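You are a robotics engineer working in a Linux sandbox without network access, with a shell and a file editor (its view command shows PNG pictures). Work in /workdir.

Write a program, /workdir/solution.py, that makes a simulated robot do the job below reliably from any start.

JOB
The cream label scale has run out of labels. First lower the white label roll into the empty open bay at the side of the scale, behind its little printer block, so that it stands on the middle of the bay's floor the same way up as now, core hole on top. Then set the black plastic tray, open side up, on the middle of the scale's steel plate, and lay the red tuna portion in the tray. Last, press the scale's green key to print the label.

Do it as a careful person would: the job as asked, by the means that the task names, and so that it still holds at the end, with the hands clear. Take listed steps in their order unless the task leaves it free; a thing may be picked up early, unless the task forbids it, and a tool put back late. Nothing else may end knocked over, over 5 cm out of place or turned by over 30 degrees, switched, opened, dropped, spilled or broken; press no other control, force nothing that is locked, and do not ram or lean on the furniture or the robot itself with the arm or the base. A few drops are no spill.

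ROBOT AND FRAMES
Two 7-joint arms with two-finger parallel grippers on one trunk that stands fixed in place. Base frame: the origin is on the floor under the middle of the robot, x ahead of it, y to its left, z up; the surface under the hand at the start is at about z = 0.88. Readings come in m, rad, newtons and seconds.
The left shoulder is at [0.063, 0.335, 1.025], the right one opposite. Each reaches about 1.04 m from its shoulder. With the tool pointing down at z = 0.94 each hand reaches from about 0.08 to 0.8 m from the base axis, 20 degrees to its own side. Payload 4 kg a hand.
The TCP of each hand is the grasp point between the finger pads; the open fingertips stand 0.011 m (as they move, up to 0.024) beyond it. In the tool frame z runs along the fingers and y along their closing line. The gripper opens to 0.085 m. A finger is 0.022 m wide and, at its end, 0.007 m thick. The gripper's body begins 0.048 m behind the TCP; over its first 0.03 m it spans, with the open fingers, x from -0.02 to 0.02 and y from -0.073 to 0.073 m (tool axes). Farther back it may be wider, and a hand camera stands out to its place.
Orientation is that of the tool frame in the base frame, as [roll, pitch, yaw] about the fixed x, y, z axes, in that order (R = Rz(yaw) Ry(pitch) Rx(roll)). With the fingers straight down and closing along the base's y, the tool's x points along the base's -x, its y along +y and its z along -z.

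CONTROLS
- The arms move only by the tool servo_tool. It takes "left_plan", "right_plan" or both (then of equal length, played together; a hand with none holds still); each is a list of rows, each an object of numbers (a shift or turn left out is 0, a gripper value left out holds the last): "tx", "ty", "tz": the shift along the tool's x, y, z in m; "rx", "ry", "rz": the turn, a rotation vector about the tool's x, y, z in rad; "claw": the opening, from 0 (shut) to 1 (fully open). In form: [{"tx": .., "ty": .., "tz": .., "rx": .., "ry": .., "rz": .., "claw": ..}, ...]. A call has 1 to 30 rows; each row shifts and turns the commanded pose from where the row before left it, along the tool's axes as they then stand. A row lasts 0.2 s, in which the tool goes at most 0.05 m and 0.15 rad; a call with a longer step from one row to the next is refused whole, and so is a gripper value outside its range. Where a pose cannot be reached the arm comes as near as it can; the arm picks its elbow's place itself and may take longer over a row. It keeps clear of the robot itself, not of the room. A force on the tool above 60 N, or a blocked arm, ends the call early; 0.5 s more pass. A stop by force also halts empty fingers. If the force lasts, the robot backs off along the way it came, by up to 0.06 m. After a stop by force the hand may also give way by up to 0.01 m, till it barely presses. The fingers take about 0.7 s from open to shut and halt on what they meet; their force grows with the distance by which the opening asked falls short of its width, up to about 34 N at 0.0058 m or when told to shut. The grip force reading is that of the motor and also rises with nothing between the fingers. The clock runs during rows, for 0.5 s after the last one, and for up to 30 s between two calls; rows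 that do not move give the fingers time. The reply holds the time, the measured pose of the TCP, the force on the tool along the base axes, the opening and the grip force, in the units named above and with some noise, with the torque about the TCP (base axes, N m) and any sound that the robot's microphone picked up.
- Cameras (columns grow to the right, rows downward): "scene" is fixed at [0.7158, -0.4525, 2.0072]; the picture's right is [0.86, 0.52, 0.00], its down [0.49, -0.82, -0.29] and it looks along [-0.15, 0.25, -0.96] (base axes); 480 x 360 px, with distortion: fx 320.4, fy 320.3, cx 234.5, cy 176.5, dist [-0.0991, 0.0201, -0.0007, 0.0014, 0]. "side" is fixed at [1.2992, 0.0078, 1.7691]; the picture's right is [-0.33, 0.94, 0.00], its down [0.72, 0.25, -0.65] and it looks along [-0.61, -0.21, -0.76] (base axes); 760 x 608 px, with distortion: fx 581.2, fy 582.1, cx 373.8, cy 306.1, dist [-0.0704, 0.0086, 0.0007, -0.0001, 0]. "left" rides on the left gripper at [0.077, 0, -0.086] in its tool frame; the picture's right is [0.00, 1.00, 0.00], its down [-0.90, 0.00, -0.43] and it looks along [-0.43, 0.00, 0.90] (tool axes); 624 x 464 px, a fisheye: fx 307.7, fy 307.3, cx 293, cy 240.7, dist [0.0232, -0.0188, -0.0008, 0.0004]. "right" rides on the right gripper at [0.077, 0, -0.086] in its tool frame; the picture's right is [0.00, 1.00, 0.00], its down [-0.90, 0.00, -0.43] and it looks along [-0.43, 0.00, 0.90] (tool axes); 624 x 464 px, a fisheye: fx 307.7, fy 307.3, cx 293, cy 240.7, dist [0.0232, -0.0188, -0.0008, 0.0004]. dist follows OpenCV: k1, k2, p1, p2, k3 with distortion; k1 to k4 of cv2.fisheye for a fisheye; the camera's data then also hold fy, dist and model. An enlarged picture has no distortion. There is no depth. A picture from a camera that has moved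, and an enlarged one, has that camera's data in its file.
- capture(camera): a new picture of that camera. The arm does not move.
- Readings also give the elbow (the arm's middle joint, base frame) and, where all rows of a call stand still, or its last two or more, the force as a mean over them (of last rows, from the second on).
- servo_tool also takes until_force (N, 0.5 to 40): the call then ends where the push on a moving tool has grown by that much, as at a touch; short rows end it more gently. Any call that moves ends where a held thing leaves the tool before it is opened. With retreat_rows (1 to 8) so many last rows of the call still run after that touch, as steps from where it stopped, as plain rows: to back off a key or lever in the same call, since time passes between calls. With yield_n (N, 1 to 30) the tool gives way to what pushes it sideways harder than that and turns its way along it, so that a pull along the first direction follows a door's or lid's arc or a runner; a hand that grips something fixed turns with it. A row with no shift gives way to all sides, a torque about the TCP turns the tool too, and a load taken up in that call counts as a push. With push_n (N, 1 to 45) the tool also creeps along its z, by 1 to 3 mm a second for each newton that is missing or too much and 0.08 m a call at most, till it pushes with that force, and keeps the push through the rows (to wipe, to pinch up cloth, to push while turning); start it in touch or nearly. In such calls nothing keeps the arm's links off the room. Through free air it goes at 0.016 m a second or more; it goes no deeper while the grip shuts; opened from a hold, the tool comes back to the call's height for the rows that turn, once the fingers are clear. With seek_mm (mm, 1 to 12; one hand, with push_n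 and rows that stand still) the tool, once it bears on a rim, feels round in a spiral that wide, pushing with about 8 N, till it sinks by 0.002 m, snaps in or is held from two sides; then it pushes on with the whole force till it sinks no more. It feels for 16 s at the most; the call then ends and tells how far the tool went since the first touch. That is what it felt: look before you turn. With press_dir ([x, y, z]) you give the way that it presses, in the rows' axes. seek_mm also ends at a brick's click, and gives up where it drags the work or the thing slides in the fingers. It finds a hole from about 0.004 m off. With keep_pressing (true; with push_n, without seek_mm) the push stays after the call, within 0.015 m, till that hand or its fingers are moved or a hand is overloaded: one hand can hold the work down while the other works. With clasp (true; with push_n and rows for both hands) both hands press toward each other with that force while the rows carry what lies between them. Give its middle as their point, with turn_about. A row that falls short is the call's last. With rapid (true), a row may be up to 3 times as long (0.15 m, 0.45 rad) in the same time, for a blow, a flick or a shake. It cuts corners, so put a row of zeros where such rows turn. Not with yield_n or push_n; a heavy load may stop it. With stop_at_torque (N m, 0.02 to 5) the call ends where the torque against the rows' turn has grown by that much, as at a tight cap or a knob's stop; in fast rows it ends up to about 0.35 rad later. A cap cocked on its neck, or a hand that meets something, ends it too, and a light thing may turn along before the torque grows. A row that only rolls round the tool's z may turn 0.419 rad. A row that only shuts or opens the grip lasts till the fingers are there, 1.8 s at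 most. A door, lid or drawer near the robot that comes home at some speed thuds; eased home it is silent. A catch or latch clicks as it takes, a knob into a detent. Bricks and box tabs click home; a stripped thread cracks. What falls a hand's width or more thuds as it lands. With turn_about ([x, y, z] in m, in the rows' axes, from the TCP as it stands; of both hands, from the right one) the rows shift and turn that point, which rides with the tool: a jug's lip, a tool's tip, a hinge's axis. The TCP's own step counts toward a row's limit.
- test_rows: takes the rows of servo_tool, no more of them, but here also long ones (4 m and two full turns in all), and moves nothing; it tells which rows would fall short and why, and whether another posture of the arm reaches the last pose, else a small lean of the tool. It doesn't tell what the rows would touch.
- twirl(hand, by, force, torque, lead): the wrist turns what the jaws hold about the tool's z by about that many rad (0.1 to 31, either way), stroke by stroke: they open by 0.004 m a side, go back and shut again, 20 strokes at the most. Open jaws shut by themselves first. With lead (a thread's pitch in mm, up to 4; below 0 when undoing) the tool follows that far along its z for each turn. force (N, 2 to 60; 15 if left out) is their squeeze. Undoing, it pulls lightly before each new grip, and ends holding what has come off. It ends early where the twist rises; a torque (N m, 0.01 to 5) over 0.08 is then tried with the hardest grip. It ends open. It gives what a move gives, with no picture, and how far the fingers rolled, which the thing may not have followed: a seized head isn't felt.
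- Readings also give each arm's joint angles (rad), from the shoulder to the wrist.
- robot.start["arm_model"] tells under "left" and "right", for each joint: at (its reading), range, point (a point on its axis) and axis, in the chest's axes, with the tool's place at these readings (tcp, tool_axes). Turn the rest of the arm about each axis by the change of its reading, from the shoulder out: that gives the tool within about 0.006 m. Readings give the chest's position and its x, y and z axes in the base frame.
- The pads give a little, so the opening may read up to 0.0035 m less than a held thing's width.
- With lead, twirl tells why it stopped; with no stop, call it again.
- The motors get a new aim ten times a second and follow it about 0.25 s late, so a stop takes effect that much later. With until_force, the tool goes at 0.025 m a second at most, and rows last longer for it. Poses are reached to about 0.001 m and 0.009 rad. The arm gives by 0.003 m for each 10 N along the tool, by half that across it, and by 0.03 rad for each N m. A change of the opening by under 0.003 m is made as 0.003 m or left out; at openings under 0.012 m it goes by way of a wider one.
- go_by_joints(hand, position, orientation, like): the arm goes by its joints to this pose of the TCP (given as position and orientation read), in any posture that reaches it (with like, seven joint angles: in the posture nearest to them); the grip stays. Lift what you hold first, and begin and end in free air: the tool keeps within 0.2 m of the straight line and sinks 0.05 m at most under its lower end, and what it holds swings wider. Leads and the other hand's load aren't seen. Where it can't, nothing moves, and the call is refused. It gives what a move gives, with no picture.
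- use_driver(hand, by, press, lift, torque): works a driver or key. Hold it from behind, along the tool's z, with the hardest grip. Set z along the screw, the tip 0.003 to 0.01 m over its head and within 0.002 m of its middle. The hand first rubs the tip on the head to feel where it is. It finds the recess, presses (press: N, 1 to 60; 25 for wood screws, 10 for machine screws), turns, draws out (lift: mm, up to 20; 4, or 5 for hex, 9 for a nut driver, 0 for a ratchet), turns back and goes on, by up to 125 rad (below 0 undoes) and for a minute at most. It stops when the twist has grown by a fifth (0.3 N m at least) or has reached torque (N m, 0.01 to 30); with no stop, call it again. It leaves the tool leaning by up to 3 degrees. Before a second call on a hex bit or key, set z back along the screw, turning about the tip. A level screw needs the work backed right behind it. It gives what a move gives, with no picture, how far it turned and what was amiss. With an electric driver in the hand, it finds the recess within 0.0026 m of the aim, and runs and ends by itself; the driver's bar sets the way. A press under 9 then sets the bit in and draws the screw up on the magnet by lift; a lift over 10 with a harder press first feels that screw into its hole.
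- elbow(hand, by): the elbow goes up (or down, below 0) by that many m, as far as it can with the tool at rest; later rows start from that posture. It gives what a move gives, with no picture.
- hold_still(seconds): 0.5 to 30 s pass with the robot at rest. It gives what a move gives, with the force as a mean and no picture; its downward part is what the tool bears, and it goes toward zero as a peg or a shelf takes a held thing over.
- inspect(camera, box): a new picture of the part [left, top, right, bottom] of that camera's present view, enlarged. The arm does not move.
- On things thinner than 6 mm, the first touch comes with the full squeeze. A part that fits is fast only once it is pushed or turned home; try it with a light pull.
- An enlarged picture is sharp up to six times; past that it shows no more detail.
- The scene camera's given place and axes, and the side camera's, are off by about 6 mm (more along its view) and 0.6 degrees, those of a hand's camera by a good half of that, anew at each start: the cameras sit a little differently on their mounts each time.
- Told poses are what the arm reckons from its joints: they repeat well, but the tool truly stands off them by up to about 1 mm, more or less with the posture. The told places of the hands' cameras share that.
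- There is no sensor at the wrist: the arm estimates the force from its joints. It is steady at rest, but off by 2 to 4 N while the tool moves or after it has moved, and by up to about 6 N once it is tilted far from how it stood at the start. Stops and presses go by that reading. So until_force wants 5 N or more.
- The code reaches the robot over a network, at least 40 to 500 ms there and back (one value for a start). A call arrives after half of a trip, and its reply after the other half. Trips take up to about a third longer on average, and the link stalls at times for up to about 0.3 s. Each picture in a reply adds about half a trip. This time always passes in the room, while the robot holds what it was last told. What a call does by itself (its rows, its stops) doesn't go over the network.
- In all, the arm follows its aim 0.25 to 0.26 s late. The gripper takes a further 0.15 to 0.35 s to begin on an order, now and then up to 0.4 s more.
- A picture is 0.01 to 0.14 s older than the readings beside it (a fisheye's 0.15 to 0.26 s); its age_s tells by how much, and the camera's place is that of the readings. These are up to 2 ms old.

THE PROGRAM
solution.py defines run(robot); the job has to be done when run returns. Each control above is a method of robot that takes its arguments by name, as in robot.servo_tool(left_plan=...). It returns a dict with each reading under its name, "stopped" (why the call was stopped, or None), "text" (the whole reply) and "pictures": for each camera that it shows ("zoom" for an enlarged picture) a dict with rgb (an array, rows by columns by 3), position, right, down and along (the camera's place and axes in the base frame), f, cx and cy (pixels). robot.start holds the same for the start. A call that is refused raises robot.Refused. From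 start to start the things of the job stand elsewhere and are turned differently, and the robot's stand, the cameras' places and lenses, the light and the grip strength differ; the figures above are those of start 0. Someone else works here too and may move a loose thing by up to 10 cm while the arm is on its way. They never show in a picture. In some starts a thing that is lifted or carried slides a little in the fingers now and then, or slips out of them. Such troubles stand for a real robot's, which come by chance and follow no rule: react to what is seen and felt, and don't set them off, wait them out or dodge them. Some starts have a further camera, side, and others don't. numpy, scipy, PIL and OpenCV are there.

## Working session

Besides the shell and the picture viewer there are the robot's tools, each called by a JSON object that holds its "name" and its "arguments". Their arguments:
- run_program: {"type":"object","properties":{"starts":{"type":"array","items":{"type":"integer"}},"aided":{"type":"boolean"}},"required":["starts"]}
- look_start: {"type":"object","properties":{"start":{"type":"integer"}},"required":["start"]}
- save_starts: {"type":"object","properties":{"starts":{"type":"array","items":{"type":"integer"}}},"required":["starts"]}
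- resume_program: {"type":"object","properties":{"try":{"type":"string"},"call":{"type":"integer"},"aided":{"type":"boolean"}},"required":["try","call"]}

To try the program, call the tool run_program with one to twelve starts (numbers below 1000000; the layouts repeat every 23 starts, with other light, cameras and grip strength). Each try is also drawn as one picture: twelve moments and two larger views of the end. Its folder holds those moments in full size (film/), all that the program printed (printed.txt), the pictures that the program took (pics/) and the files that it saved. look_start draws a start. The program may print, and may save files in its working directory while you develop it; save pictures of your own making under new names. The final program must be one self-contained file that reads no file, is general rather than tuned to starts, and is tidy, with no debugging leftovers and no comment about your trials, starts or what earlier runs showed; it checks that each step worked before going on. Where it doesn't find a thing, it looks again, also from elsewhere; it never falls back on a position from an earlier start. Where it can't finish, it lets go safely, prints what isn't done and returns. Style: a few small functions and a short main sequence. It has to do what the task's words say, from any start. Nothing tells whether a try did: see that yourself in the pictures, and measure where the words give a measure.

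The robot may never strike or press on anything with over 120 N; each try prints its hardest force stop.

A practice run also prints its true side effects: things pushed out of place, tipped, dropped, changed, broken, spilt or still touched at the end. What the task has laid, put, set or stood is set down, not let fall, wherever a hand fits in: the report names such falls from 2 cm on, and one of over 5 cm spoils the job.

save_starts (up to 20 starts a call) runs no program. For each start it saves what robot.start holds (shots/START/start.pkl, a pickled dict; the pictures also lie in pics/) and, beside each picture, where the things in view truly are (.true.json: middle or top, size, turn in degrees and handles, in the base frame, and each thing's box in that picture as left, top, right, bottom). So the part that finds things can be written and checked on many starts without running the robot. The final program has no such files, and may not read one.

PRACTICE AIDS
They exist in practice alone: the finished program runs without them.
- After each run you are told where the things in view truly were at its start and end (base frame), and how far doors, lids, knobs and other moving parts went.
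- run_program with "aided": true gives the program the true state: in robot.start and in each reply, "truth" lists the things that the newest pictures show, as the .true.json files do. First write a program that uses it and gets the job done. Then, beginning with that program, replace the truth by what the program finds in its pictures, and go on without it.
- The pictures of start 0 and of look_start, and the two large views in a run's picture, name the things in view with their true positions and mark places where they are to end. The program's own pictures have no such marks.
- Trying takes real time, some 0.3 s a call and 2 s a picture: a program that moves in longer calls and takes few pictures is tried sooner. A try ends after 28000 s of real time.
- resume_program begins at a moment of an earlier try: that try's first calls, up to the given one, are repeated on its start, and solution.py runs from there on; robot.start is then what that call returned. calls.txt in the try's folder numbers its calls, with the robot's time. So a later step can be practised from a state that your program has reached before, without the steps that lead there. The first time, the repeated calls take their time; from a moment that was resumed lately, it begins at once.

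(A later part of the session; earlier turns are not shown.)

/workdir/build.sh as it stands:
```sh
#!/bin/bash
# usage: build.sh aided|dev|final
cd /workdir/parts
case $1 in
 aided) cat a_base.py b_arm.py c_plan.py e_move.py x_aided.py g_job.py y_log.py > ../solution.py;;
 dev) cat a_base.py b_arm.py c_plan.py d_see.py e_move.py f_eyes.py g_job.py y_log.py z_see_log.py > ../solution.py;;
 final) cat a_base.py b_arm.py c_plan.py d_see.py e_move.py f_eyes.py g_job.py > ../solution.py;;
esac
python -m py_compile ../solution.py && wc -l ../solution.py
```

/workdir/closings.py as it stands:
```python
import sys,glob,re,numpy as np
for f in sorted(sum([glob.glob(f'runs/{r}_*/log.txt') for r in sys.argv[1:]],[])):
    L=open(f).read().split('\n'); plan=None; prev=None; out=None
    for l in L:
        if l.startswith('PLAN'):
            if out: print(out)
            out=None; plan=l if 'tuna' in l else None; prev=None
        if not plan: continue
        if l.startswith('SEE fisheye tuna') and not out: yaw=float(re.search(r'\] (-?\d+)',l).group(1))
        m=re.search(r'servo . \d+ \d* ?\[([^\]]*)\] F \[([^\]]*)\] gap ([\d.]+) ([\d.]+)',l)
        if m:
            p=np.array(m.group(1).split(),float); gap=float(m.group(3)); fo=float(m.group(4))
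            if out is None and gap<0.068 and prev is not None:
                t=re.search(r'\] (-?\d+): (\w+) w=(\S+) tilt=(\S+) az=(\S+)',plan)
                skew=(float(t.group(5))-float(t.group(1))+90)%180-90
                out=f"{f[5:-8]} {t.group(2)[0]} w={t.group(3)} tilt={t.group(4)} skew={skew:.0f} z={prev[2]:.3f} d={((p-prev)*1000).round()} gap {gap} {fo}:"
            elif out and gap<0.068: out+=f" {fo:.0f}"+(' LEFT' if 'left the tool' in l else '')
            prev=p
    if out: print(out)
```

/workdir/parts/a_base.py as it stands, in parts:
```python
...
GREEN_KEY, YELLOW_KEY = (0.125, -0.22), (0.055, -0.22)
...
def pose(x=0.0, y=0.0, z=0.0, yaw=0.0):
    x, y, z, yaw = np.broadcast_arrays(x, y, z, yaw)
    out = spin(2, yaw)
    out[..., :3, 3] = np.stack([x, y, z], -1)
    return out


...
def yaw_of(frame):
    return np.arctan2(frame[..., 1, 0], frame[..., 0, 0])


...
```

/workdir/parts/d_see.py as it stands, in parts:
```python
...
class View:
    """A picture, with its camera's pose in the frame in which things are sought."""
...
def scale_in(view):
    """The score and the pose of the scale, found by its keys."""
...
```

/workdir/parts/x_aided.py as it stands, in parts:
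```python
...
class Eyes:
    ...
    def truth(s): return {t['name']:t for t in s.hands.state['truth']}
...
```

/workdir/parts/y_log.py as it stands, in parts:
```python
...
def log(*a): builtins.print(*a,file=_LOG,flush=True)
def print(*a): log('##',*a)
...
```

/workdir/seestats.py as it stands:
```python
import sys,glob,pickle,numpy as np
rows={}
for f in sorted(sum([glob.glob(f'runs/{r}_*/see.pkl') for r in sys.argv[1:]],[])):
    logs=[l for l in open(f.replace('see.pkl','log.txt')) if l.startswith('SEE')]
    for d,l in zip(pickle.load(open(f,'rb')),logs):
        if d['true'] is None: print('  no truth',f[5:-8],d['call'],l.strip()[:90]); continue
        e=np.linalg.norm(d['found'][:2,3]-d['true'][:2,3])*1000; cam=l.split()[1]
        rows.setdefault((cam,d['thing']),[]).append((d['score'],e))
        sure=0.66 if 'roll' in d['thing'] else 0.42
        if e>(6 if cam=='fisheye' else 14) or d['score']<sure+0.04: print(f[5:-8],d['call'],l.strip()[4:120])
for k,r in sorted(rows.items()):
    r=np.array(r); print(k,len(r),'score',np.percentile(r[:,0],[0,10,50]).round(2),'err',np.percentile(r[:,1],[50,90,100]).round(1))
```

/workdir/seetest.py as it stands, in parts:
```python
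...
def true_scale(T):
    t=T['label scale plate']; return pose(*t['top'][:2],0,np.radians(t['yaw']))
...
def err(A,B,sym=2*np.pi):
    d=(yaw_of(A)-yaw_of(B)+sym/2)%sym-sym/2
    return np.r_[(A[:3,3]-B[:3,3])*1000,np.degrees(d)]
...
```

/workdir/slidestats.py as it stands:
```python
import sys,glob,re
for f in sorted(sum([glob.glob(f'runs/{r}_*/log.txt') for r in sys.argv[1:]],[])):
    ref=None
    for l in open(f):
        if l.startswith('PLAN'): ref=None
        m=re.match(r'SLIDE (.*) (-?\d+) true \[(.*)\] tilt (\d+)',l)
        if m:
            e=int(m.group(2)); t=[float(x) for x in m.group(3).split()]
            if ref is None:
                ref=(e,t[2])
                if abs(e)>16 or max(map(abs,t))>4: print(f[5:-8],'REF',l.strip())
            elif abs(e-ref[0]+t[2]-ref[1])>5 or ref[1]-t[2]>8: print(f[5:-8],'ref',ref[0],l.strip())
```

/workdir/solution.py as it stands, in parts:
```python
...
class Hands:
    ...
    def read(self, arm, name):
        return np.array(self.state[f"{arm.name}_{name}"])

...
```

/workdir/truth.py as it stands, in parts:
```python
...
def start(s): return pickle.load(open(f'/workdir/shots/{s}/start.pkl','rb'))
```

{"name": "run_program", "arguments": {"starts": [4,117,120,123,127,129,130,131,132,133,136], "aided": true}}

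```text
start 4: the program ran to its end; ended at 270 s after 130 calls; force stops 0; side effects: none; picture: runs/024_start4/film.png
truly, at the start (base frame, m): label roll middle [0.361, 0.343, 0.91], turned 146.0 degrees; label roll bay top [0.593, 0.26, 0.892], turned 180.0 degrees; food tray middle [0.538, 0.54, 0.902], turned 103.0 degrees; label scale plate top [0.83, 0.27, 0.985], turned 180.0 degrees; tuna portion middle [0.612, 0.881, 0.894], turned 84.0 degrees; label scale print key middle [0.705, 0.49, 0.946], slid to -0.0 (shut 0.0, open 0.005)
truly, at the end (base frame, m): label roll middle [0.593, 0.257, 0.922], turned 139.0 degrees; label roll bay top [0.593, 0.26, 0.892], turned 180.0 degrees; food tray middle [0.833, 0.27, 1.007], turned 0.0 degrees; label scale plate top [0.83, 0.27, 0.985], turned 180.0 degrees; tuna portion middle [0.834, 0.271, 1.003], turned -3.0 degrees; label scale print key middle [0.705, 0.49, 0.946], slid to -0.0 (shut 0.0, open 0.005)
truly, parts that move: label scale print key slides from 0 (shut) to 5 (open) mm: -0 at the start, -0 to 5 on the way, -0 at the end; label scale tare key slides from 0 (shut) to 5 (open) mm: -0 at the start, -0 to -0 on the way, -0 at the end; label scale clam key slides from 0 (shut) to 5 (open) mm: -0 at the start, -0 to -0 on the way, -0 at the end; label scale salmon key slides from 0 (shut) to 5 (open) mm: -0 at the start, -0 to -0 on the way, -0 at the end; label scale pan slides from -3 (shut) to 9 (open) mm: -0 at the start, -0 to 0.2 on the way, 0.1 at the end; label scale bass key slides from 0 (shut) to 5 (open) mm: -0 at the start, -0 to -0 on the way, -0 at the end; label scale octopus key slides from 0 (shut) to 5 (open) mm: -0 at the start, -0 to -0 on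 the way, -0 at the end; label scale prawn key slides from 0 (shut) to 5 (open) mm: -0 at the start, -0 to -0 on the way, -0 at the end

start 117: the program ran to its end; ended at 335 s after 169 calls; force stops 0; side effects: none; picture: runs/024_start117/film.png
truly, at the start (base frame, m): label roll middle [0.528, -0.129, 0.91], turned -66.0 degrees; label roll bay top [0.639, -0.2, 0.892], turned 135.0 degrees; food tray middle [0.576, 0.086, 0.902], turned 34.0 degrees; label scale plate top [0.813, -0.36, 0.985], turned 135.0 degrees; tuna portion middle [0.702, 0.305, 0.894], turned -132.0 degrees; label scale print key middle [0.88, -0.116, 0.946], slid to -0.0 (shut 0.0, open 0.005)
truly, at the end (base frame, m): label roll middle [0.637, -0.203, 0.922], turned -73.0 degrees; label roll bay top [0.639, -0.2, 0.892], turned 135.0 degrees; food tray middle [0.817, -0.365, 1.007], turned -60.0 degrees; label scale plate top [0.813, -0.36, 0.985], turned 135.0 degrees; tuna portion middle [0.816, -0.364, 1.003], turned 136.0 degrees; label scale print key middle [0.88, -0.116, 0.946], slid to -0.0 (shut 0.0, open 0.005)
truly, parts that move: label scale print key slides from 0 (shut) to 5 (open) mm: -0 at the start, -0 to 5 on the way, -0 at the end; label scale tare key slides from 0 (shut) to 5 (open) mm: -0 at the start, -0 to -0 on the way, -0 at the end; label scale pan slides from -3 (shut) to 9 (open) mm: -0 at the start, -0 to 0.3 on the way, 0.1 at the end; label scale clam key slides from 0 (shut) to 5 (open) mm: -0 at the start, -0 to -0 on the way, -0 at the end; label scale salmon key slides from 0 (shut) to 5 (open) mm: -0 at the start, -0 to -0 on the way, -0 at the end; label scale bass key slides from 0 (shut) to 5 (open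) mm: -0 at the start, -0 to -0 on the way, -0 at the end; label scale octopus key slides from 0 (shut) to 5 (open) mm: -0 at the start, -0 to -0 on the way, -0 at the end; label scale prawn key slides from 0 (shut) to 5 (open) mm: -0 at the start, -0 to -0 on the way, -0 at the end

start 120: the program ran to its end; ended at 302 s after 170 calls; force stops 0; side effects: none; picture: runs/024_start120/film.png
truly, at the start (base frame, m): label roll middle [0.332, 0.285, 0.91], turned -88.0 degrees; label roll bay top [0.643, 0.31, 0.892], turned 180.0 degrees; food tray middle [0.401, 0.603, 0.902], turned 78.0 degrees; label scale plate top [0.88, 0.32, 0.985], turned 180.0 degrees; tuna portion middle [0.568, 0.802, 0.894], turned -7.0 degrees; label scale print key middle [0.755, 0.54, 0.946], slid to -0.0 (shut 0.0, open 0.005)
truly, at the end (base frame, m): label roll middle [0.643, 0.306, 0.922], turned -126.0 degrees; label roll bay top [0.643, 0.31, 0.892], turned 180.0 degrees; food tray middle [0.878, 0.32, 1.007], turned -180.0 degrees; label scale plate top [0.88, 0.32, 0.985], turned 180.0 degrees; tuna portion middle [0.88, 0.322, 1.003], turned -2.0 degrees; label scale print key middle [0.755, 0.54, 0.946], slid to -0.0 (shut 0.0, open 0.005)
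truly, parts that move: label scale print key slides from 0 (shut) to 5 (open) mm: -0 at the start, -0 to 5 on the way, -0 at the end; label scale tare key slides from 0 (shut) to 5 (open) mm: -0 at the start, -0 to -0 on the way, -0 at the end; label scale pan slides from -3 (shut) to 9 (open) mm: -0 at the start, -0 to 0.2 on the way, 0.1 at the end; label scale clam key slides from 0 (shut) to 5 (open) mm: -0 at the start, -0 to -0 on the way, -0 at the end; label scale salmon key slides from 0 (shut) to 5 (open) mm: -0 at the start, -0 to -0 on the way, -0 at the end; label scale bass key slides from 0 (shut) to 5 (open) mm: -0 at the start, -0 to -0 on the way, -0 at the end; label scale octopus key slides from 0 (shut) to 5 (open) mm: -0 at the start, -0 to -0 on the way, -0 at the end; label scale prawn key slides from 0 (shut) to 5 (open) mm: -0 at the start, -0 to -0 on the way, -0 at the end

start 123: the program ran to its end; ended at 429 s after 235 calls; force stops 0; side effects: none; picture: runs/024_start123/film.png
truly, at the start (base frame, m): label roll middle [0.472, -0.185, 0.91], turned -91.0 degrees; label roll bay top [0.603, -0.235, 0.892], turned 135.0 degrees; food tray middle [0.524, -0.026, 0.902], turned -38.0 degrees; label scale plate top [0.778, -0.396, 0.985], turned 135.0 degrees; tuna portion middle [0.788, 0.149, 0.894], turned 22.0 degrees; label scale print key middle [0.845, -0.152, 0.946], slid to -0.0 (shut 0.0, open 0.005)
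truly, at the end (base frame, m): label roll middle [0.6, -0.238, 0.922], turned -90.0 degrees; label roll bay top [0.603, -0.235, 0.892], turned 135.0 degrees; food tray middle [0.777, -0.392, 1.007], turned -60.0 degrees; label scale plate top [0.778, -0.396, 0.985], turned 135.0 degrees; tuna portion middle [0.777, -0.392, 1.003], turned -47.0 degrees; label scale print key middle [0.845, -0.152, 0.946], slid to -0.0 (shut 0.0, open 0.005)
truly, parts that move: label scale print key slides from 0 (shut) to 5 (open) mm: -0 at the start, -0 to 4 on the way, -0 at the end; label scale tare key slides from 0 (shut) to 5 (open) mm: -0 at the start, -0 to -0 on the way, -0 at the end; label scale pan slides from -3 (shut) to 9 (open) mm: -0 at the start, -0 to 0.1 on the way, 0.1 at the end; label scale clam key slides from 0 (shut) to 5 (open) mm: -0 at the start, -0 to -0 on the way, -0 at the end; label scale salmon key slides from 0 (shut) to 5 (open) mm: -0 at the start, -0 to -0 on the way, -0 at the end; label scale bass key slides from 0 (shut) to 5 (open) mm: -0 at the start, -0 to -0 on the way, -0 at the end; label scale octopus key slides from 0 (shut) to 5 (open) mm: -0 at the start, -0 to -0 on the way, -0 at the end; label scale prawn key slides from 0 (shut) to 5 (open) mm: -0 at the start, -0 to -0 on the way, -0 at the end

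start 127: the program ran to its end; ended at 269 s after 162 calls; force stops 0; side effects: none; picture: runs/024_start127/film.png
truly, at the start (base frame, m): label roll middle [0.407, 0.395, 0.91], turned -116.0 degrees; label roll bay top [0.593, 0.26, 0.892], turned 180.0 degrees; food tray middle [0.515, 0.615, 0.902], turned -170.0 degrees; label scale plate top [0.83, 0.27, 0.985], turned 180.0 degrees; tuna portion middle [0.68, 0.828, 0.894], turned 58.0 degrees; label scale print key middle [0.705, 0.49, 0.946], slid to -0.0 (shut 0.0, open 0.005)
truly, at the end (base frame, m): label roll middle [0.592, 0.256, 0.922], turned -126.0 degrees; label roll bay top [0.593, 0.26, 0.892], turned 180.0 degrees; food tray middle [0.829, 0.269, 1.007], turned 180.0 degrees; label scale plate top [0.83, 0.27, 0.985], turned 180.0 degrees; tuna portion middle [0.83, 0.269, 1.003], turned -2.0 degrees; label scale print key middle [0.705, 0.49, 0.946], slid to -0.0 (shut 0.0, open 0.005)
truly, parts that move: label scale print key slides from 0 (shut) to 5 (open) mm: -0 at the start, -0 to 5 on the way, -0 at the end; label scale tare key slides from 0 (shut) to 5 (open) mm: -0 at the start, -0 to -0 on the way, -0 at the end; label scale clam key slides from 0 (shut) to 5 (open) mm: -0 at the start, -0 to -0 on the way, -0 at the end; label scale salmon key slides from 0 (shut) to 5 (open) mm: -0 at the start, -0 to -0 on the way, -0 at the end; label scale pan slides from -3 (shut) to 9 (open) mm: -0 at the start, -0 to 0.2 on the way, 0.1 at the end; label scale bass key slides from 0 (shut) to 5 (open) mm: -0 at the start, -0 to -0 on the way, -0 at the end; label scale octopus key slides from 0 (shut) to 5 (open) mm: -0 at the start, -0 to -0 on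 the way, -0 at the end; label scale prawn key slides from 0 (shut) to 5 (open) mm: -0 at the start, -0 to -0 on the way, -0 at the end

start 129: the program ran to its end; ended at 382 s after 210 calls; force stops 0; side effects: none; picture: runs/024_start129/film.png
truly, at the start (base frame, m): label roll middle [0.442, -0.005, 0.91], turned -74.0 degrees; label roll bay top [0.639, -0.2, 0.892], turned 135.0 degrees; food tray middle [0.684, 0.078, 0.902], turned -74.0 degrees; label scale plate top [0.813, -0.361, 0.985], turned 135.0 degrees; tuna portion middle [0.818, 0.287, 0.894], turned -56.0 degrees; label scale print key middle [0.88, -0.117, 0.946], slid to -0.0 (shut 0.0, open 0.005)
truly, at the end (base frame, m): label roll middle [0.635, -0.204, 0.922], turned -76.0 degrees; label roll bay top [0.639, -0.2, 0.892], turned 135.0 degrees; food tray middle [0.816, -0.366, 1.007], turned 120.0 degrees; label scale plate top [0.813, -0.361, 0.985], turned 135.0 degrees; tuna portion middle [0.813, -0.368, 1.003], turned -45.0 degrees; label scale print key middle [0.88, -0.117, 0.946], slid to -0.0 (shut 0.0, open 0.005)
truly, parts that move: label scale print key slides from 0 (shut) to 5 (open) mm: -0 at the start, -0 to 5 on the way, -0 at the end; label scale tare key slides from 0 (shut) to 5 (open) mm: -0 at the start, -0 to -0 on the way, -0 at the end; label scale pan slides from -3 (shut) to 9 (open) mm: -0 at the start, -0 to 0.2 on the way, 0.1 at the end; label scale clam key slides from 0 (shut) to 5 (open) mm: -0 at the start, -0 to -0 on the way, -0 at the end; label scale salmon key slides from 0 (shut) to 5 (open) mm: -0 at the start, -0 to -0 on the way, -0 at the end; label scale bass key slides from 0 (shut) to 5 (open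) mm: -0 at the start, -0 to -0 on the way, -0 at the end; label scale octopus key slides from 0 (shut) to 5 (open) mm: -0 at the start, -0 to -0 on the way, -0 at the end; label scale prawn key slides from 0 (shut) to 5 (open) mm: -0 at the start, -0 to -0 on the way, -0 at the end

start 130: the program ran to its end; ended at 350 s after 205 calls; force stops 0; side effects: none; picture: runs/024_start130/film.png
truly, at the start (base frame, m): label roll middle [0.511, -0.031, 0.91], turned -32.0 degrees; label roll bay top [0.639, -0.2, 0.892], turned 135.0 degrees; food tray middle [0.591, 0.099, 0.902], turned 142.0 degrees; label scale plate top [0.813, -0.361, 0.985], turned 135.0 degrees; tuna portion middle [0.724, 0.273, 0.894], turned 19.0 degrees; label scale print key middle [0.88, -0.117, 0.946], slid to -0.0 (shut 0.0, open 0.005)
truly, at the end (base frame, m): label roll middle [0.635, -0.202, 0.922], turned -38.0 degrees; label roll bay top [0.639, -0.2, 0.892], turned 135.0 degrees; food tray middle [0.812, -0.36, 1.007], turned 120.0 degrees; label scale plate top [0.813, -0.361, 0.985], turned 135.0 degrees; tuna portion middle [0.813, -0.363, 1.003], turned -43.0 degrees; label scale print key middle [0.88, -0.117, 0.946], slid to -0.0 (shut 0.0, open 0.005)
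truly, parts that move: label scale print key slides from 0 (shut) to 5 (open) mm: -0 at the start, -0 to 5 on the way, -0 at the end; label scale tare key slides from 0 (shut) to 5 (open) mm: -0 at the start, -0 to -0 on the way, -0 at the end; label scale pan slides from -3 (shut) to 9 (open) mm: -0 at the start, -0 to 0.1 on the way, 0.1 at the end; label scale clam key slides from 0 (shut) to 5 (open) mm: -0 at the start, -0 to -0 on the way, -0 at the end; label scale salmon key slides from 0 (shut) to 5 (open) mm: -0 at the start, -0 to -0 on the way, -0 at the end; label scale bass key slides from 0 (shut) to 5 (open) mm: -0 at the start, -0 to -0 on the way, -0 at the end; label scale octopus key slides from 0 (shut) to 5 (open) mm: -0 at the start, -0 to -0 on the way, -0 at the end; label scale prawn key slides from 0 (shut) to 5 (open) mm: -0 at the start, -0 to -0 on the way, -0 at the end

start 131: the program ran to its end; ended at 263 s after 128 calls; force stops 0; side effects: none; picture: runs/024_start131/film.png
truly, at the start (base frame, m): label roll middle [0.427, 0.243, 0.91], turned -16.0 degrees; label roll bay top [0.593, 0.36, 0.892], turned 180.0 degrees; food tray middle [0.368, 0.537, 0.902], turned 103.0 degrees; label scale plate top [0.83, 0.37, 0.985], turned 180.0 degrees; tuna portion middle [0.656, 0.766, 0.894], turned 55.0 degrees; label scale print key middle [0.705, 0.59, 0.946], slid to -0.0 (shut 0.0, open 0.005)
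truly, at the end (base frame, m): label roll middle [0.591, 0.356, 0.922], turned 20.0 degrees; label roll bay top [0.593, 0.36, 0.892], turned 180.0 degrees; food tray middle [0.828, 0.371, 1.007], turned 180.0 degrees; label scale plate top [0.83, 0.37, 0.985], turned 180.0 degrees; tuna portion middle [0.831, 0.371, 1.003], turned 0.0 degrees; label scale print key middle [0.705, 0.59, 0.946], slid to -0.0 (shut 0.0, open 0.005)
truly, parts that move: label scale print key slides from 0 (shut) to 5 (open) mm: -0 at the start, -0 to 4.7 on the way, -0 at the end; label scale tare key slides from 0 (shut) to 5 (open) mm: -0 at the start, -0 to -0 on the way, -0 at the end; label scale clam key slides from 0 (shut) to 5 (open) mm: -0 at the start, -0 to -0 on the way, -0 at the end; label scale salmon key slides from 0 (shut) to 5 (open) mm: -0 at the start, -0 to -0 on the way, -0 at the end; label scale pan slides from -3 (shut) to 9 (open) mm: -0 at the start, -0 to 0.2 on the way, 0.1 at the end; label scale bass key slides from 0 (shut) to 5 (open) mm: -0 at the start, -0 to -0 on the way, -0 at the end; label scale octopus key slides from 0 (shut) to 5 (open) mm: -0 at the start, -0 to -0 on the way, -0 at the end; label scale prawn key slides from 0 (shut) to 5 (open) mm: -0 at the start, -0 to -0 on the way, -0 at the end

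start 132: the program ran to its end; ended at 259 s after 137 calls; force stops 0; side effects: none; picture: runs/024_start132/film.png
truly, at the start (base frame, m): label roll middle [0.335, 0.394, 0.91], turned -126.0 degrees; label roll bay top [0.593, 0.31, 0.892], turned 180.0 degrees; food tray middle [0.454, 0.606, 0.902], turned 89.0 degrees; label scale plate top [0.83, 0.32, 0.985], turned 180.0 degrees; tuna portion middle [0.548, 0.813, 0.894], turned 174.0 degrees; label scale print key middle [0.705, 0.54, 0.946], slid to -0.0 (shut 0.0, open 0.005)
truly, at the end (base frame, m): label roll middle [0.592, 0.305, 0.922], turned -162.0 degrees; label roll bay top [0.593, 0.31, 0.892], turned 180.0 degrees; food tray middle [0.829, 0.32, 1.007], turned 180.0 degrees; label scale plate top [0.83, 0.32, 0.985], turned 180.0 degrees; tuna portion middle [0.831, 0.321, 1.003], turned 179.0 degrees; label scale print key middle [0.705, 0.54, 0.946], slid to -0.0 (shut 0.0, open 0.005)
truly, parts that move: label scale print key slides from 0 (shut) to 5 (open) mm: -0 at the start, -0 to 5 on the way, -0 at the end; label scale tare key slides from 0 (shut) to 5 (open) mm: -0 at the start, -0 to -0 on the way, -0 at the end; label scale pan slides from -3 (shut) to 9 (open) mm: -0 at the start, -0 to 0.2 on the way, 0.1 at the end; label scale clam key slides from 0 (shut) to 5 (open) mm: -0 at the start, -0 to -0 on the way, -0 at the end; label scale salmon key slides from 0 (shut) to 5 (open) mm: -0 at the start, -0 to -0 on the way, -0 at the end; label scale bass key slides from 0 (shut) to 5 (open) mm: -0 at the start, -0 to -0 on the way, -0 at the end; label scale octopus key slides from 0 (shut) to 5 (open) mm: -0 at the start, -0 to -0 on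 the way, -0 at the end; label scale prawn key slides from 0 (shut) to 5 (open) mm: -0 at the start, -0 to -0 on the way, -0 at the end

start 133: the program ran to its end; ended at 245 s after 136 calls; force stops 0; side effects: none; picture: runs/024_start133/film.png
truly, at the start (base frame, m): label roll middle [0.441, 0.165, 0.91], turned 66.0 degrees; label roll bay top [0.593, 0.31, 0.892], turned 180.0 degrees; food tray middle [0.385, 0.648, 0.902], turned 179.0 degrees; label scale plate top [0.83, 0.32, 0.985], turned 180.0 degrees; tuna portion middle [0.516, 0.884, 0.894], turned 102.0 degrees; label scale print key middle [0.705, 0.54, 0.946], slid to -0.0 (shut 0.0, open 0.005)
truly, at the end (base frame, m): label roll middle [0.593, 0.307, 0.922], turned 155.0 degrees; label roll bay top [0.593, 0.31, 0.892], turned 180.0 degrees; food tray middle [0.831, 0.319, 1.007], turned -180.0 degrees; label scale plate top [0.83, 0.32, 0.985], turned 180.0 degrees; tuna portion middle [0.832, 0.319, 1.003], turned 0.0 degrees; label scale print key middle [0.705, 0.54, 0.946], slid to -0.0 (shut 0.0, open 0.005)
truly, parts that move: label scale print key slides from 0 (shut) to 5 (open) mm: -0 at the start, -0 to 5 on the way, -0 at the end; label scale tare key slides from 0 (shut) to 5 (open) mm: -0 at the start, -0 to -0 on the way, -0 at the end; label scale salmon key slides from 0 (shut) to 5 (open) mm: -0 at the start, -0 to -0 on the way, -0 at the end; label scale clam key slides from 0 (shut) to 5 (open) mm: -0 at the start, -0 to -0 on the way, -0 at the end; label scale octopus key slides from 0 (shut) to 5 (open) mm: -0 at the start, -0 to -0 on the way, -0 at the end; label scale bass key slides from 0 (shut) to 5 (open) mm: -0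 at the start, -0 to -0 on the way, -0 at the end; label scale pan slides from -3 (shut) to 9 (open) mm: -0 at the start, -0 to 0.1 on the way, 0.1 at the end; label scale sole key slides from 0 (shut) to 5 (open) mm: -0 at the start, -0 to -0 on the way, -0 at the end

start 136: the program ran to its end; ended at 249 s after 147 calls; force stops 0; side effects: none; picture: runs/024_start136/film.png
truly, at the start (base frame, m): label roll middle [0.373, 0.18, 0.91], turned 61.0 degrees; label roll bay top [0.593, 0.26, 0.892], turned 180.0 degrees; food tray middle [0.406, 0.581, 0.902], turned 79.0 degrees; label scale plate top [0.83, 0.27, 0.985], turned 180.0 degrees; tuna portion middle [0.353, 0.842, 0.894], turned 34.0 degrees; label scale print key middle [0.705, 0.49, 0.946], slid to -0.0 (shut 0.0, open 0.005)
truly, at the end (base frame, m): label roll middle [0.594, 0.257, 0.922], turned 69.0 degrees; food tray middle [0.831, 0.271, 1.007], turned 15.0 degrees; label scale plate top [0.83, 0.27, 0.985], turned 180.0 degrees; tuna portion middle [0.833, 0.271, 1.003], turned 0.0 degrees; label scale print key middle [0.705, 0.49, 0.946], slid to -0.0 (shut 0.0, open 0.005)
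truly, parts that move: label scale print key slides from 0 (shut) to 5 (open) mm: -0 at the start, -0 to 4.6 on the way, -0 at the end; label scale tare key slides from 0 (shut) to 5 (open) mm: -0 at the start, -0 to -0 on the way, -0 at the end; label scale pan slides from -3 (shut) to 9 (open) mm: -0 at the start, -0 to 0.3 on the way, 0.1 at the end; label scale clam key slides from 0 (shut) to 5 (open) mm: -0 at the start, -0 to -0 on the way, -0 at the end; label scale salmon key slides from 0 (shut) to 5 (open) mm: -0 at the start, -0 to -0 on the way, -0 at the end; label scale bass key slides from 0 (shut) to 5 (open) mm: -0 at the start, -0 to -0 on the way, -0 at the end; label scale octopus key slides from 0 (shut) to 5 (open) mm: -0 at the start, -0 to -0 on the way, -0 at the end; label scale prawn key slides from 0 (shut) to 5 (open) mm: -0 at the start, -0 to -0 on the way, -0 at the end
```

```bash
cd /workdir; cp -r parts /tmp/parts_024; grep -E "^##" runs/024_*/log.txt | grep -v Done | cut -c1-150; python seestats.py 024; python closings.py 024 | cut -c1-110; python slidestats.py 024 | cut -c1-110; grep -H "arm_clear=0.0[01]" runs/024_*/log.txt | cut -c1-200; grep -h SCALE runs/024_*/log.txt | cut -c1-80 | head -12
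```

```text
runs/024_start123/log.txt:## Looking again: the tray has slipped out.
runs/024_start127/log.txt:## Looking again: the label roll has slid in the fingers.
runs/024_start132/log.txt:## Looking again: the tray lies elsewhere than planned for.
runs/024_start136/log.txt:## Looking again: the tray is not in the grip.
024_start117 61 fisheye tray 0.48 [ 0.484 -0.142  0.88 ] 82 err [-1.2  6.6  0.5  2.9] tilt 0
024_start117 99 radial tray 0.43 [ 0.001 -0.013  0.985] 155 err [  7.1 -13.6   0.5 -10.4] tilt 0
024_start117 124 radial tray 0.40 [-0.    -0.014  0.985] 155 err [  6.3 -14.6   0.5 -10.2] tilt 0
024_start117 124 radial tray 0.40 [-0.    -0.014  0.985] 155 err [  6.3 -14.6   0.5 -10.2] tilt 0
024_start123 98 fisheye tray 0.57 [ 0.453 -0.196  0.88 ] 61 err [3.6 5.6 0.5 1. ] tilt 0
024_start129 101 fisheye tray 0.54 [ 0.452 -0.194  0.88 ] 61 err [1.5 6.5 0.5 1.2] tilt 0
024_start129 104 fisheye tray 0.54 [ 0.452 -0.194  0.88 ] 60 err [1.8 6.2 0.5 0.4] tilt 0
024_start129 135 fisheye tray 0.50 [0.    0.004 0.985] 166 err [5.7 2.7 0.5 0.7] tilt 0
('fisheye', 'label roll') 35 score [0.77 0.78 0.81] err [0.7 1.3 2. ]
('fisheye', 'tray') 50 score [0.46 0.5  0.56] err [1.7 5.6 6.7]
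('fisheye', 'tuna') 45 score [0.6  0.63 0.72] err [1.2 2.3 3.6]
('radial', 'label roll') 67 score [0.8  0.8  0.83] err [1.7 3.7 5.7]
('radial', 'tray') 69 score [0.4  0.56 0.64] err [ 2.2  5.4 15.9]
('radial', 'tuna') 67 score [0.52 0.54 0.69] err [3.1 6.3 9.9]
024_start117 l w=0.95 tilt=15 skew=0 z=0.904 d=[-1. -1.  2.] gap 0.0605 15.4: 14 15 14 14 14 15
024_start117 r w=0.32 tilt=36 skew=0 z=0.905 d=[ 0. -1.  1.] gap 0.0605 12.2: 12 12 12 12 12 11 12 12 35 36 34
024_start120 l w=0.78 tilt=36 skew=0 z=0.905 d=[1. 0. 2.] gap 0.0612 10.2: 10 10 10 10 10 9 10 9 23 24 21 23 2
024_start123 l w=0.92 tilt=27 skew=0 z=0.904 d=[1. 0. 2.] gap 0.0612 12.5: 11 11 12 11 11 12
024_start123 r w=0.56 tilt=27 skew=0 z=0.906 d=[0. 0. 1.] gap 0.0608 12.1: 12 10 10 11 11 11 11 11 22 22 17 22
024_start127 l w=0.66 tilt=36 skew=0 z=0.904 d=[0. 0. 1.] gap 0.0615 9.5: 9 9 9 9 8 9 9 19 19 14 20 19
024_start129 l w=0.84 tilt=27 skew=0 z=0.904 d=[0. 0. 1.] gap 0.0608 11.1: 11 11 11 12 11 11
024_start129 r w=0.31 tilt=36 skew=0 z=0.905 d=[0. 1. 1.] gap 0.0608 11.4: 11 11 12 11 12 12 11 24 24 22 24 24
024_start130 l w=0.96 tilt=15 skew=0 z=0.904 d=[0. 1. 1.] gap 0.0608 10.3: 10 10 10 10 10 10
024_start130 r w=0.30 tilt=36 skew=0 z=0.905 d=[ 0. -1.  1.] gap 0.0608 8.9: 9 9 9 8 9 9 9 20 19 15 19 19
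024_start131 l w=0.77 tilt=36 skew=0 z=0.905 d=[0. 0. 1.] gap 0.0608 11.1: 11 11 10 11 11 11 30 30 27 31 30
024_start132 l w=0.85 tilt=36 skew=0 z=0.905 d=[0. 0. 1.] gap 0.0605 14.2: 14 14 14 13 13 13 14 32 32 32 32 32
024_start133 l w=0.77 tilt=36 skew=0 z=0.904 d=[-1.  1.  2.] gap 0.0608 12.4: 13 12 13 12 13 12 12 13 13 35 35
024_start136 l w=0.43 tilt=27 skew=0 z=0.904 d=[ 0. -1.  1.] gap 0.0616 8.3: 8 8 8 8 7 8 8 16 16 12 16 16
024_start4 l w=0.59 tilt=36 skew=0 z=0.905 d=[0. 0. 1.] gap 0.0608 11.7: 11 12 11 11 12 11 12 30 31 32 31 30
024_start127 ref 1 SLIDE label roll 17 true [ -5.  -4. -21.] tilt 0 score 0.81
024_start127 ref 3 SLIDE tray -2 true [-1.  1.  1.] tilt 0 score 0.46
024_start129 REF SLIDE tray -1 true [-3. -5.  1.] tilt 0 score 0.41
024_start4 ref -2 SLIDE tray 4 true [-3.  0.  1.] tilt 0 score 0.39
SCALE err at key [ 2.1 -0.4 -0.  -0.1] at bay [ 2.4 -0.5 -0.  -0.1]
SCALE err at key [-0.4  0.9 -0.  -0. ] at bay [-0.2  0.8 -0.  -0. ]
SCALE err at key [-2.   0.6  0.   0.1] at bay [-2.4  0.8  0.   0.1]
SCALE err at key [-1.1  0.5 -0.   0.1] at bay [-1.7  0.8 -0.   0.1]
SCALE err at key [-0.4 -0.5 -0.  -0.2] at bay [ 0.3 -0.8 -0.  -0.2]
SCALE err at key [-0.9 -0.3 -0.   0. ] at bay [-0.9 -0.3 -0.   0. ]
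SCALE err at key [-1.1  0.8 -0.  -0. ] at bay [-0.9  0.8 -0.  -0. ]
SCALE err at key [ 0.4  0.1 -0.  -0. ] at bay [ 0.4  0.1 -0.  -0. ]
SCALE err at key [ 0.7  0.3 -0.   0.1] at bay [ 0.1  0.6 -0.   0.1]
SCALE err at key [1.1 1.5 0.  0.1] at bay [0.8 1.6 0.  0.1]
SCALE err at key [0.3 0.2 0.  0.1] at bay [0.  0.4 0.  0.1]
```

View /workdir/runs/024_start123/film.png

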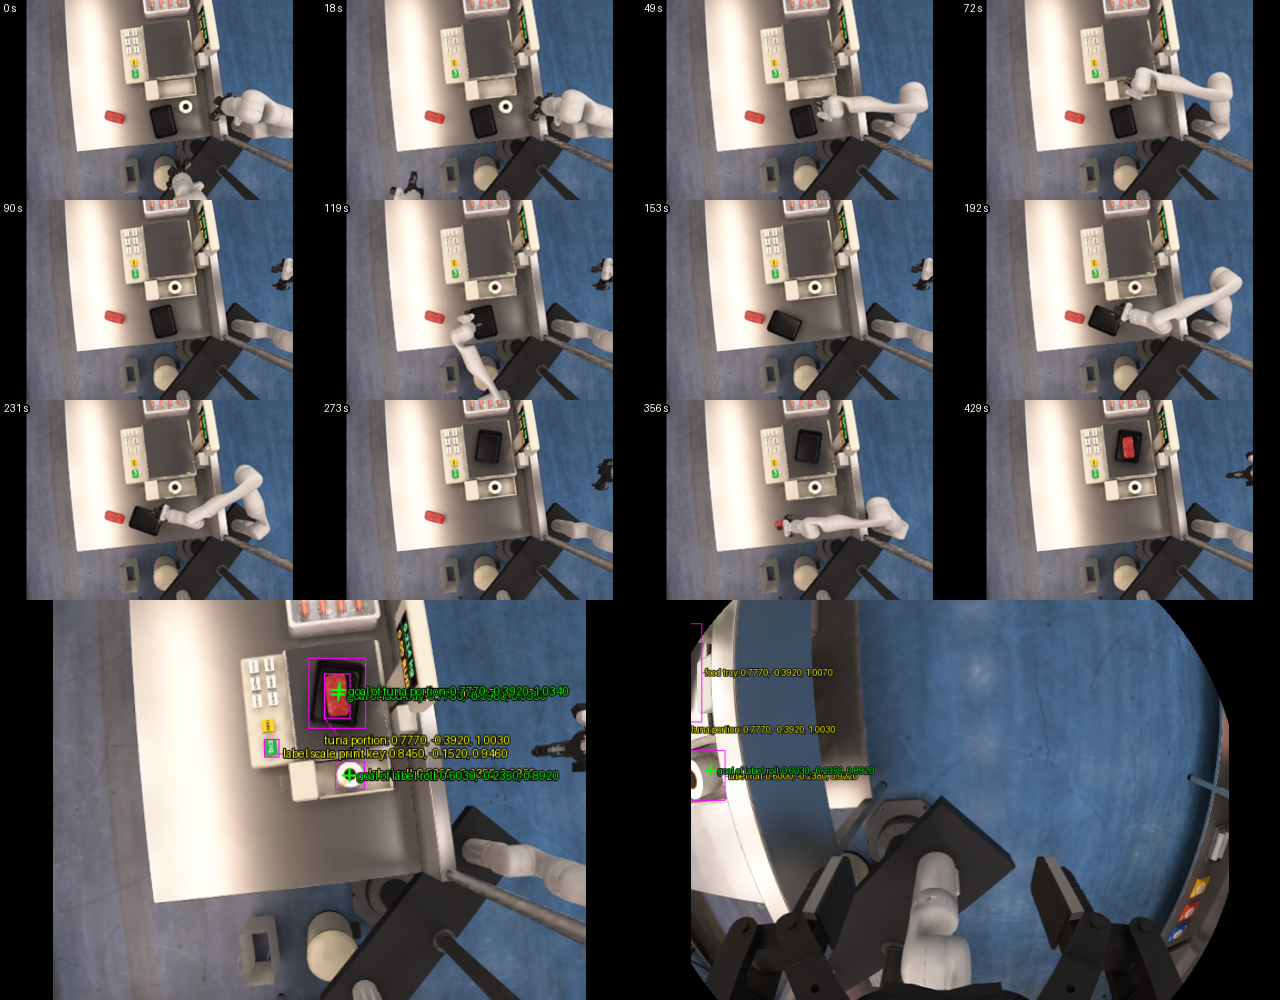

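```bash
cd /workdir && cat > feels.py <<'EOF'
import sys,glob,re,numpy as np
n=0;multi=0
for f in sorted(sum([glob.glob(f'runs/{r}_*/log.txt') for r in sys.argv[1:]],[])):
    seq=[];prev=None
    for l in open(f):
        m=re.search(r'^(\d+) t=\d+ servo . (\d+) (\d*) ?\[([^\]]*)\] F \[([^\]]*)\] gap ([\d.]+)',l)
        if not m: continue
        p=np.array(m.group(4).split(),float); st=re.search(r'stopped in row (\d+)',l)
        if m.group(3) in('6','7','8','12'):
            seq.append(f"[{m.group(3)}N {st.group(1) if st else '-'}/{m.group(2)} z={p[2]:.3f} d={np.linalg.norm(p-prev)*1000:.0f} gap {m.group(6)}]"); last=(st and int(m.group(2))-int(st.group(1))>2); c=m.group(1)
        elif seq:
            n+=1
            if len(seq)>1 or last: print(f[5:-8],c,' '.join(seq))
            seq=[]
        prev=p
print(n)
EOF
python feels.py 022 023 024
```

```text
022_start0 36 [6N 2/6 z=0.939 d=0 gap 0.0795]
022_start3 90 [6N 9/9 z=1.033 d=26 gap 0.0029] [6N 4/4 z=1.031 d=2 gap 0.0029]
022_start3 132 [6N 16/17 z=1.022 d=68 gap 0.0603] [6N 3/4 z=1.022 d=1 gap 0.0603]
022_start6 29 [6N 2/6 z=0.931 d=1 gap 0.0794]
022_start6 66 [6N 10/11 z=0.928 d=39 gap 0.0794] [6N 3/3 z=0.928 d=0 gap 0.0794]
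022_start6 114 [6N 7/10 z=1.046 d=16 gap 0.0029] [6N 3/6 z=1.042 d=4 gap 0.0029] [6N 4/5 z=1.037 d=5 gap 0.0029] [6N 4/5 z=1.036 d=1 gap 0.0029]
022_start72 33 [6N 2/6 z=0.931 d=1 gap 0.0792]
022_start72 56 [6N 2/6 z=0.930 d=0 gap 0.0796]
023_start13 126 [6N 6/8 z=1.037 d=19 gap 0.0027] [6N 3/4 z=1.035 d=2 gap 0.0027]
023_start13 164 [6N 17/18 z=1.023 d=68 gap 0.0596] [6N 4/4 z=1.022 d=1 gap 0.0601]
023_start19 129 [6N 8/9 z=1.034 d=23 gap 0.003] [6N 4/4 z=1.030 d=4 gap 0.003] [6N 3/3 z=1.030 d=0 gap 0.003]
023_start19 212 [6N 17/17 z=1.018 d=69 gap 0.0599] [6N 3/3 z=1.017 d=1 gap 0.0599]
023_start20 87 [6N 7/7 z=1.030 d=22 gap 0.0027] [6N 3/3 z=1.030 d=0 gap 0.0027]
023_start4 72 [6N 3/9 z=1.062 d=1 gap 0.0032]
024_start117 144 [6N 17/17 z=1.019 d=67 gap 0.0599] [6N 3/3 z=1.018 d=1 gap 0.0599]
024_start123 211 [6N 16/17 z=1.019 d=68 gap 0.0608] [6N 3/3 z=1.017 d=2 gap 0.0608]
024_start127 33 [6N 2/6 z=0.931 d=0 gap 0.0795]
024_start133 89 [6N 8/9 z=1.034 d=24 gap 0.0028] [6N 3/4 z=1.033 d=1 gap 0.0028]
339
```

```bash
cd /workdir && ./build.sh final && python - <<'EOF'
import ast,re
s=open('solution.py').read(); t=ast.parse(s)
names=set()
for n in ast.walk(t):
    if isinstance(n,(ast.FunctionDef,ast.ClassDef)): names.add(n.name)
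for n in t.body:
    if isinstance(n,ast.Assign):
        for x in ast.walk(n.targets[0]):
            if isinstance(x,ast.Name): names.add(x.id)
    if isinstance(n,(ast.Import,ast.ImportFrom)): names|={a.asname or a.name for a in n.names}
print([n for n in names if len(re.findall(r'\b'+n+r'\b',s))<2])
print([(i+1,len(l)) for i,l in enumerate(s.split('\n')) if len(l)>120])
EOF
sed -n '/^def goals_of/,/^def place_things/p' solution.py
```

```text
1005 ../solution.py
['tilt_of']
[]
def goals_of(thing, places):
    """The poses in which a thing may end, the best one first."""
    if thing is ROLL:
        return pose(0.2375, 0.014, BAY, np.radians(range(0, 360, 15)))
    yaws = np.radians([0, 180, 15, 195, -15, 165])
    return pose(0, 0, PLATE, yaws) if thing is TRAY else places[TRAY] @ pose(0, 0, TRAY_FLOOR, yaws)


def still_to_place(hands):
    """The things, in the job's order, that have not been set down in their places or have left them."""
    return [thing for thing in THINGS if thing not in hands.set_down
            or apart(hands.places[thing], goals_of(thing, hands.places)[0]) > thing.slack]


def holds(hands, arm, thing):
    return thing.held[0] < hands.read(arm, "finger_gap") < thing.held[1]


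def aim(hands, eyes, leg, thing):
    """Steer the hand to just before the thing by its own camera; tells the path from the grip to the new place."""
    for back in (0.085, 0.05):
        place = eyes.close_up(leg.arm, thing)
        if thing not in still_to_place(hands):
            raise Retry(f"the {thing.name} is in its place after all")
        path, gaps = hands.room(leg.arm, thing).leg_path(thing, leg, place)
        if not hands.can_follow(leg.arm, path, gaps, thing):
            raise Retry(f"the {thing.name} lies elsewhere than planned for")
        hands.move(leg.arm, path[1] @ pose(z=-back))
    return path[1:-2]


def take(hands, arm, thing, goal, gap):
    """Feel the way down around the thing and grip it."""
    if gap < 0.085:
        hands.grip(arm, gap)
    if hands.feel(arm, goal, 7) > 0.007:
        raise Retry(f"the fingers met something above the {thing.name}")
    hands.set_down.discard(thing)
    hands.grip(arm, TUNA_GRIP if thing is TUNA else 0.0)
    if not holds(hands, arm, thing) or hands.read(arm, "grip_force") < 4.5:
        raise Retry(f"the {thing.name} is not in the grip")


def may_land(hands, leg, thing):
    """Whether the held thing can be set straight down on the bare counter."""
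    tool = hands.tool(leg.arm)
    place = tool @ np.linalg.inv(leg.hold)
    return (hands.room(leg.arm, thing).under(thing, place, 0.005) < COUNTER + 0.002
            and hands.can_follow(leg.arm, [pose(z=COUNTER - place[2, 3]) @ tool], [thing.wide], thing))


def carry(hands, eyes, leg, thing, path):
    """Carry a thing with an eye on it: higher if it sags, no farther if the grip fails, back if it is blocked."""
    arm, sag, here = leg.arm, 0.0, 0
    (first_score, first_sag), first_force = eyes.sag(arm, thing, leg.hold), hands.read(arm, "grip_force")
    for k in range(1, len(path)):
        if path[k, 2, 3] > path[k - 1, 2, 3] + 0.01 or k == here + 6 or k == len(path) - 1:
            stopped = hands.servo(arm, pose(z=sag) @ path[here:k + 1])
            if not holds(hands, arm, thing):
                raise Retry(f"the {thing.name} has slipped out")
            if stopped:
                hands.servo(arm, pose(z=sag) @ path[max(here, 1):0:-1])
                raise Retry(stopped)
            score, sag = eyes.sag(arm, thing, leg.hold)
            loose = score < 0.65 * first_score or hands.read(arm, "grip_force") < 0.6 * first_force
            sag, here = max(sag - first_sag, 0.03 * loose), k
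            if sag > 0.012 and may_land(hands, leg, thing):
                raise Retry(f"the {thing.name} has slid in the fingers")


def lower(hands, leg, thing):
    """Lower the held thing till what is under it bears it."""
    tool = hands.tool(leg.arm)
    place = tool @ np.linalg.inv(leg.hold)
    drop = pose(z=max(hands.room(leg.arm, thing).under(thing, place, 0.0), COUNTER) - place[2, 3])
    hands.places[thing] = drop @ place
    hands.feel(leg.arm, pose(z=-0.003) @ drop @ tool, 6, near=0.007)
    if holds(hands, leg.arm, thing):
        hands.set_down.add(thing)


def let_go(hands, arm, thing):
    """Open the fingers and draw them back from a thing."""
    gap, tool = gap_for(thing, hands.places[thing]), hands.tool(arm)
    hands.grip(arm, gap)
    hands.servo(arm, [tool @ pose(z=-0.04)], 0.005, until_force=12)
    clear = hands.can_follow(arm, [tool @ pose(z=-HOVER)], [gap], thing)
    hands.servo(arm, [tool @ pose(z=-HOVER) if clear else pose(z=0.03) @ hands.tool(arm)])
    hands.grip(arm, 0.085)


def bring(hands, eyes, thing):
    """Take a thing to its place, or to a spot from where it can be taken there, and see where it stands."""
    rooms = {arm: hands.room(arm, thing) for arm in hands.arms}
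    leg = plan_leg(rooms, thing, hands.places[thing], goals_of(thing, hands.places))
    if leg is None:
        raise Retry(f"no way to handle the {thing.name} where it lies")
    hands.travel(leg.arm, leg.joints)
    path = aim(hands, eyes, leg, thing)
    try:
        take(hands, leg.arm, thing, path[0], gap_for(thing, hands.places[thing]))
        carry(hands, eyes, leg, thing, path[1:])
    finally:
        if holds(hands, leg.arm, thing):
            lower(hands, leg, thing)
        let_go(hands, leg.arm, thing)
    eyes.close_up(leg.arm, thing)


def place_things(hands, eyes):
```

```bash
cd /workdir && cat > handscale.py <<'EOF'
from seetest import *
for s in range(0,23,2):
    st=start(s); S=true_scale(truth(s)); out=f'{s} yaw {np.degrees(yaw_of(S)):.0f} hands {np.round(st["left_position"],2).tolist()} '
    for c in('left','right'):
        sc,P=scale_in(View(st['pictures'][c],np.eye(4))); out+=f' {c} {sc:.2f} {err(P@pose(*GREEN_KEY),S@pose(*GREEN_KEY))[[0,1,3]].round()}'
    print(out)
EOF
python handscale.py
```

```text
0 yaw 135 hands [0.46, 0.05, 1.18]  left 0.49 [-1. -7. -1.] right 0.15 [-32. -10. 150.]
2 yaw 135 hands [0.35, 0.14, 1.18]  left 0.24 [-4.  8. 45.] right 0.52 [-12.  -2.   5.]
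4 yaw 180 hands [0.32, 0.44, 1.22]  left 0.58 [-3. -3.  0.] right 0.14 [-166. -591.  -10.]
6 yaw 135 hands [0.36, 0.11, 1.18]  left 0.10 [-110.   47.   75.] right 0.44 [-6. -1. -0.]
8 yaw 135 hands [0.36, 0.1, 1.18]  left 0.23 [  -5.    2. -173.] right 0.19 [ -9. 572. -82.]
10 yaw 135 hands [0.34, 0.15, 1.18]  left 0.12 [ 190. -525. -158.] right 0.14 [-31. -16. 154.]
12 yaw 180 hands [0.37, 0.4, 1.18]  left 0.64 [-13.  -7.   2.] right 0.16 [-99. 282.  59.]
14 yaw 135 hands [0.35, 0.15, 1.18]  left 0.10 [-28.  20. 170.] right 0.52 [-2.  6. -2.]
16 yaw 180 hands [0.32, 0.49, 1.18]  left 0.43 [-14.  -1.  -1.] right 0.29 [ 0. -5. 16.]
18 yaw 180 hands [0.33, 0.43, 1.23]  left 0.57 [-5.  0.  0.] right 0.16 [ -189. -1014.   -42.]
20 yaw 135 hands [0.36, 0.12, 1.18]  left 0.24 [-13.  -1.   1.] right 0.22 [ -20.  -11. -180.]
22 yaw 180 hands [0.27, 0.37, 1.22]  left 0.52 [ -8. -10.   2.] right 0.44 [-13. -12.   2.]
```

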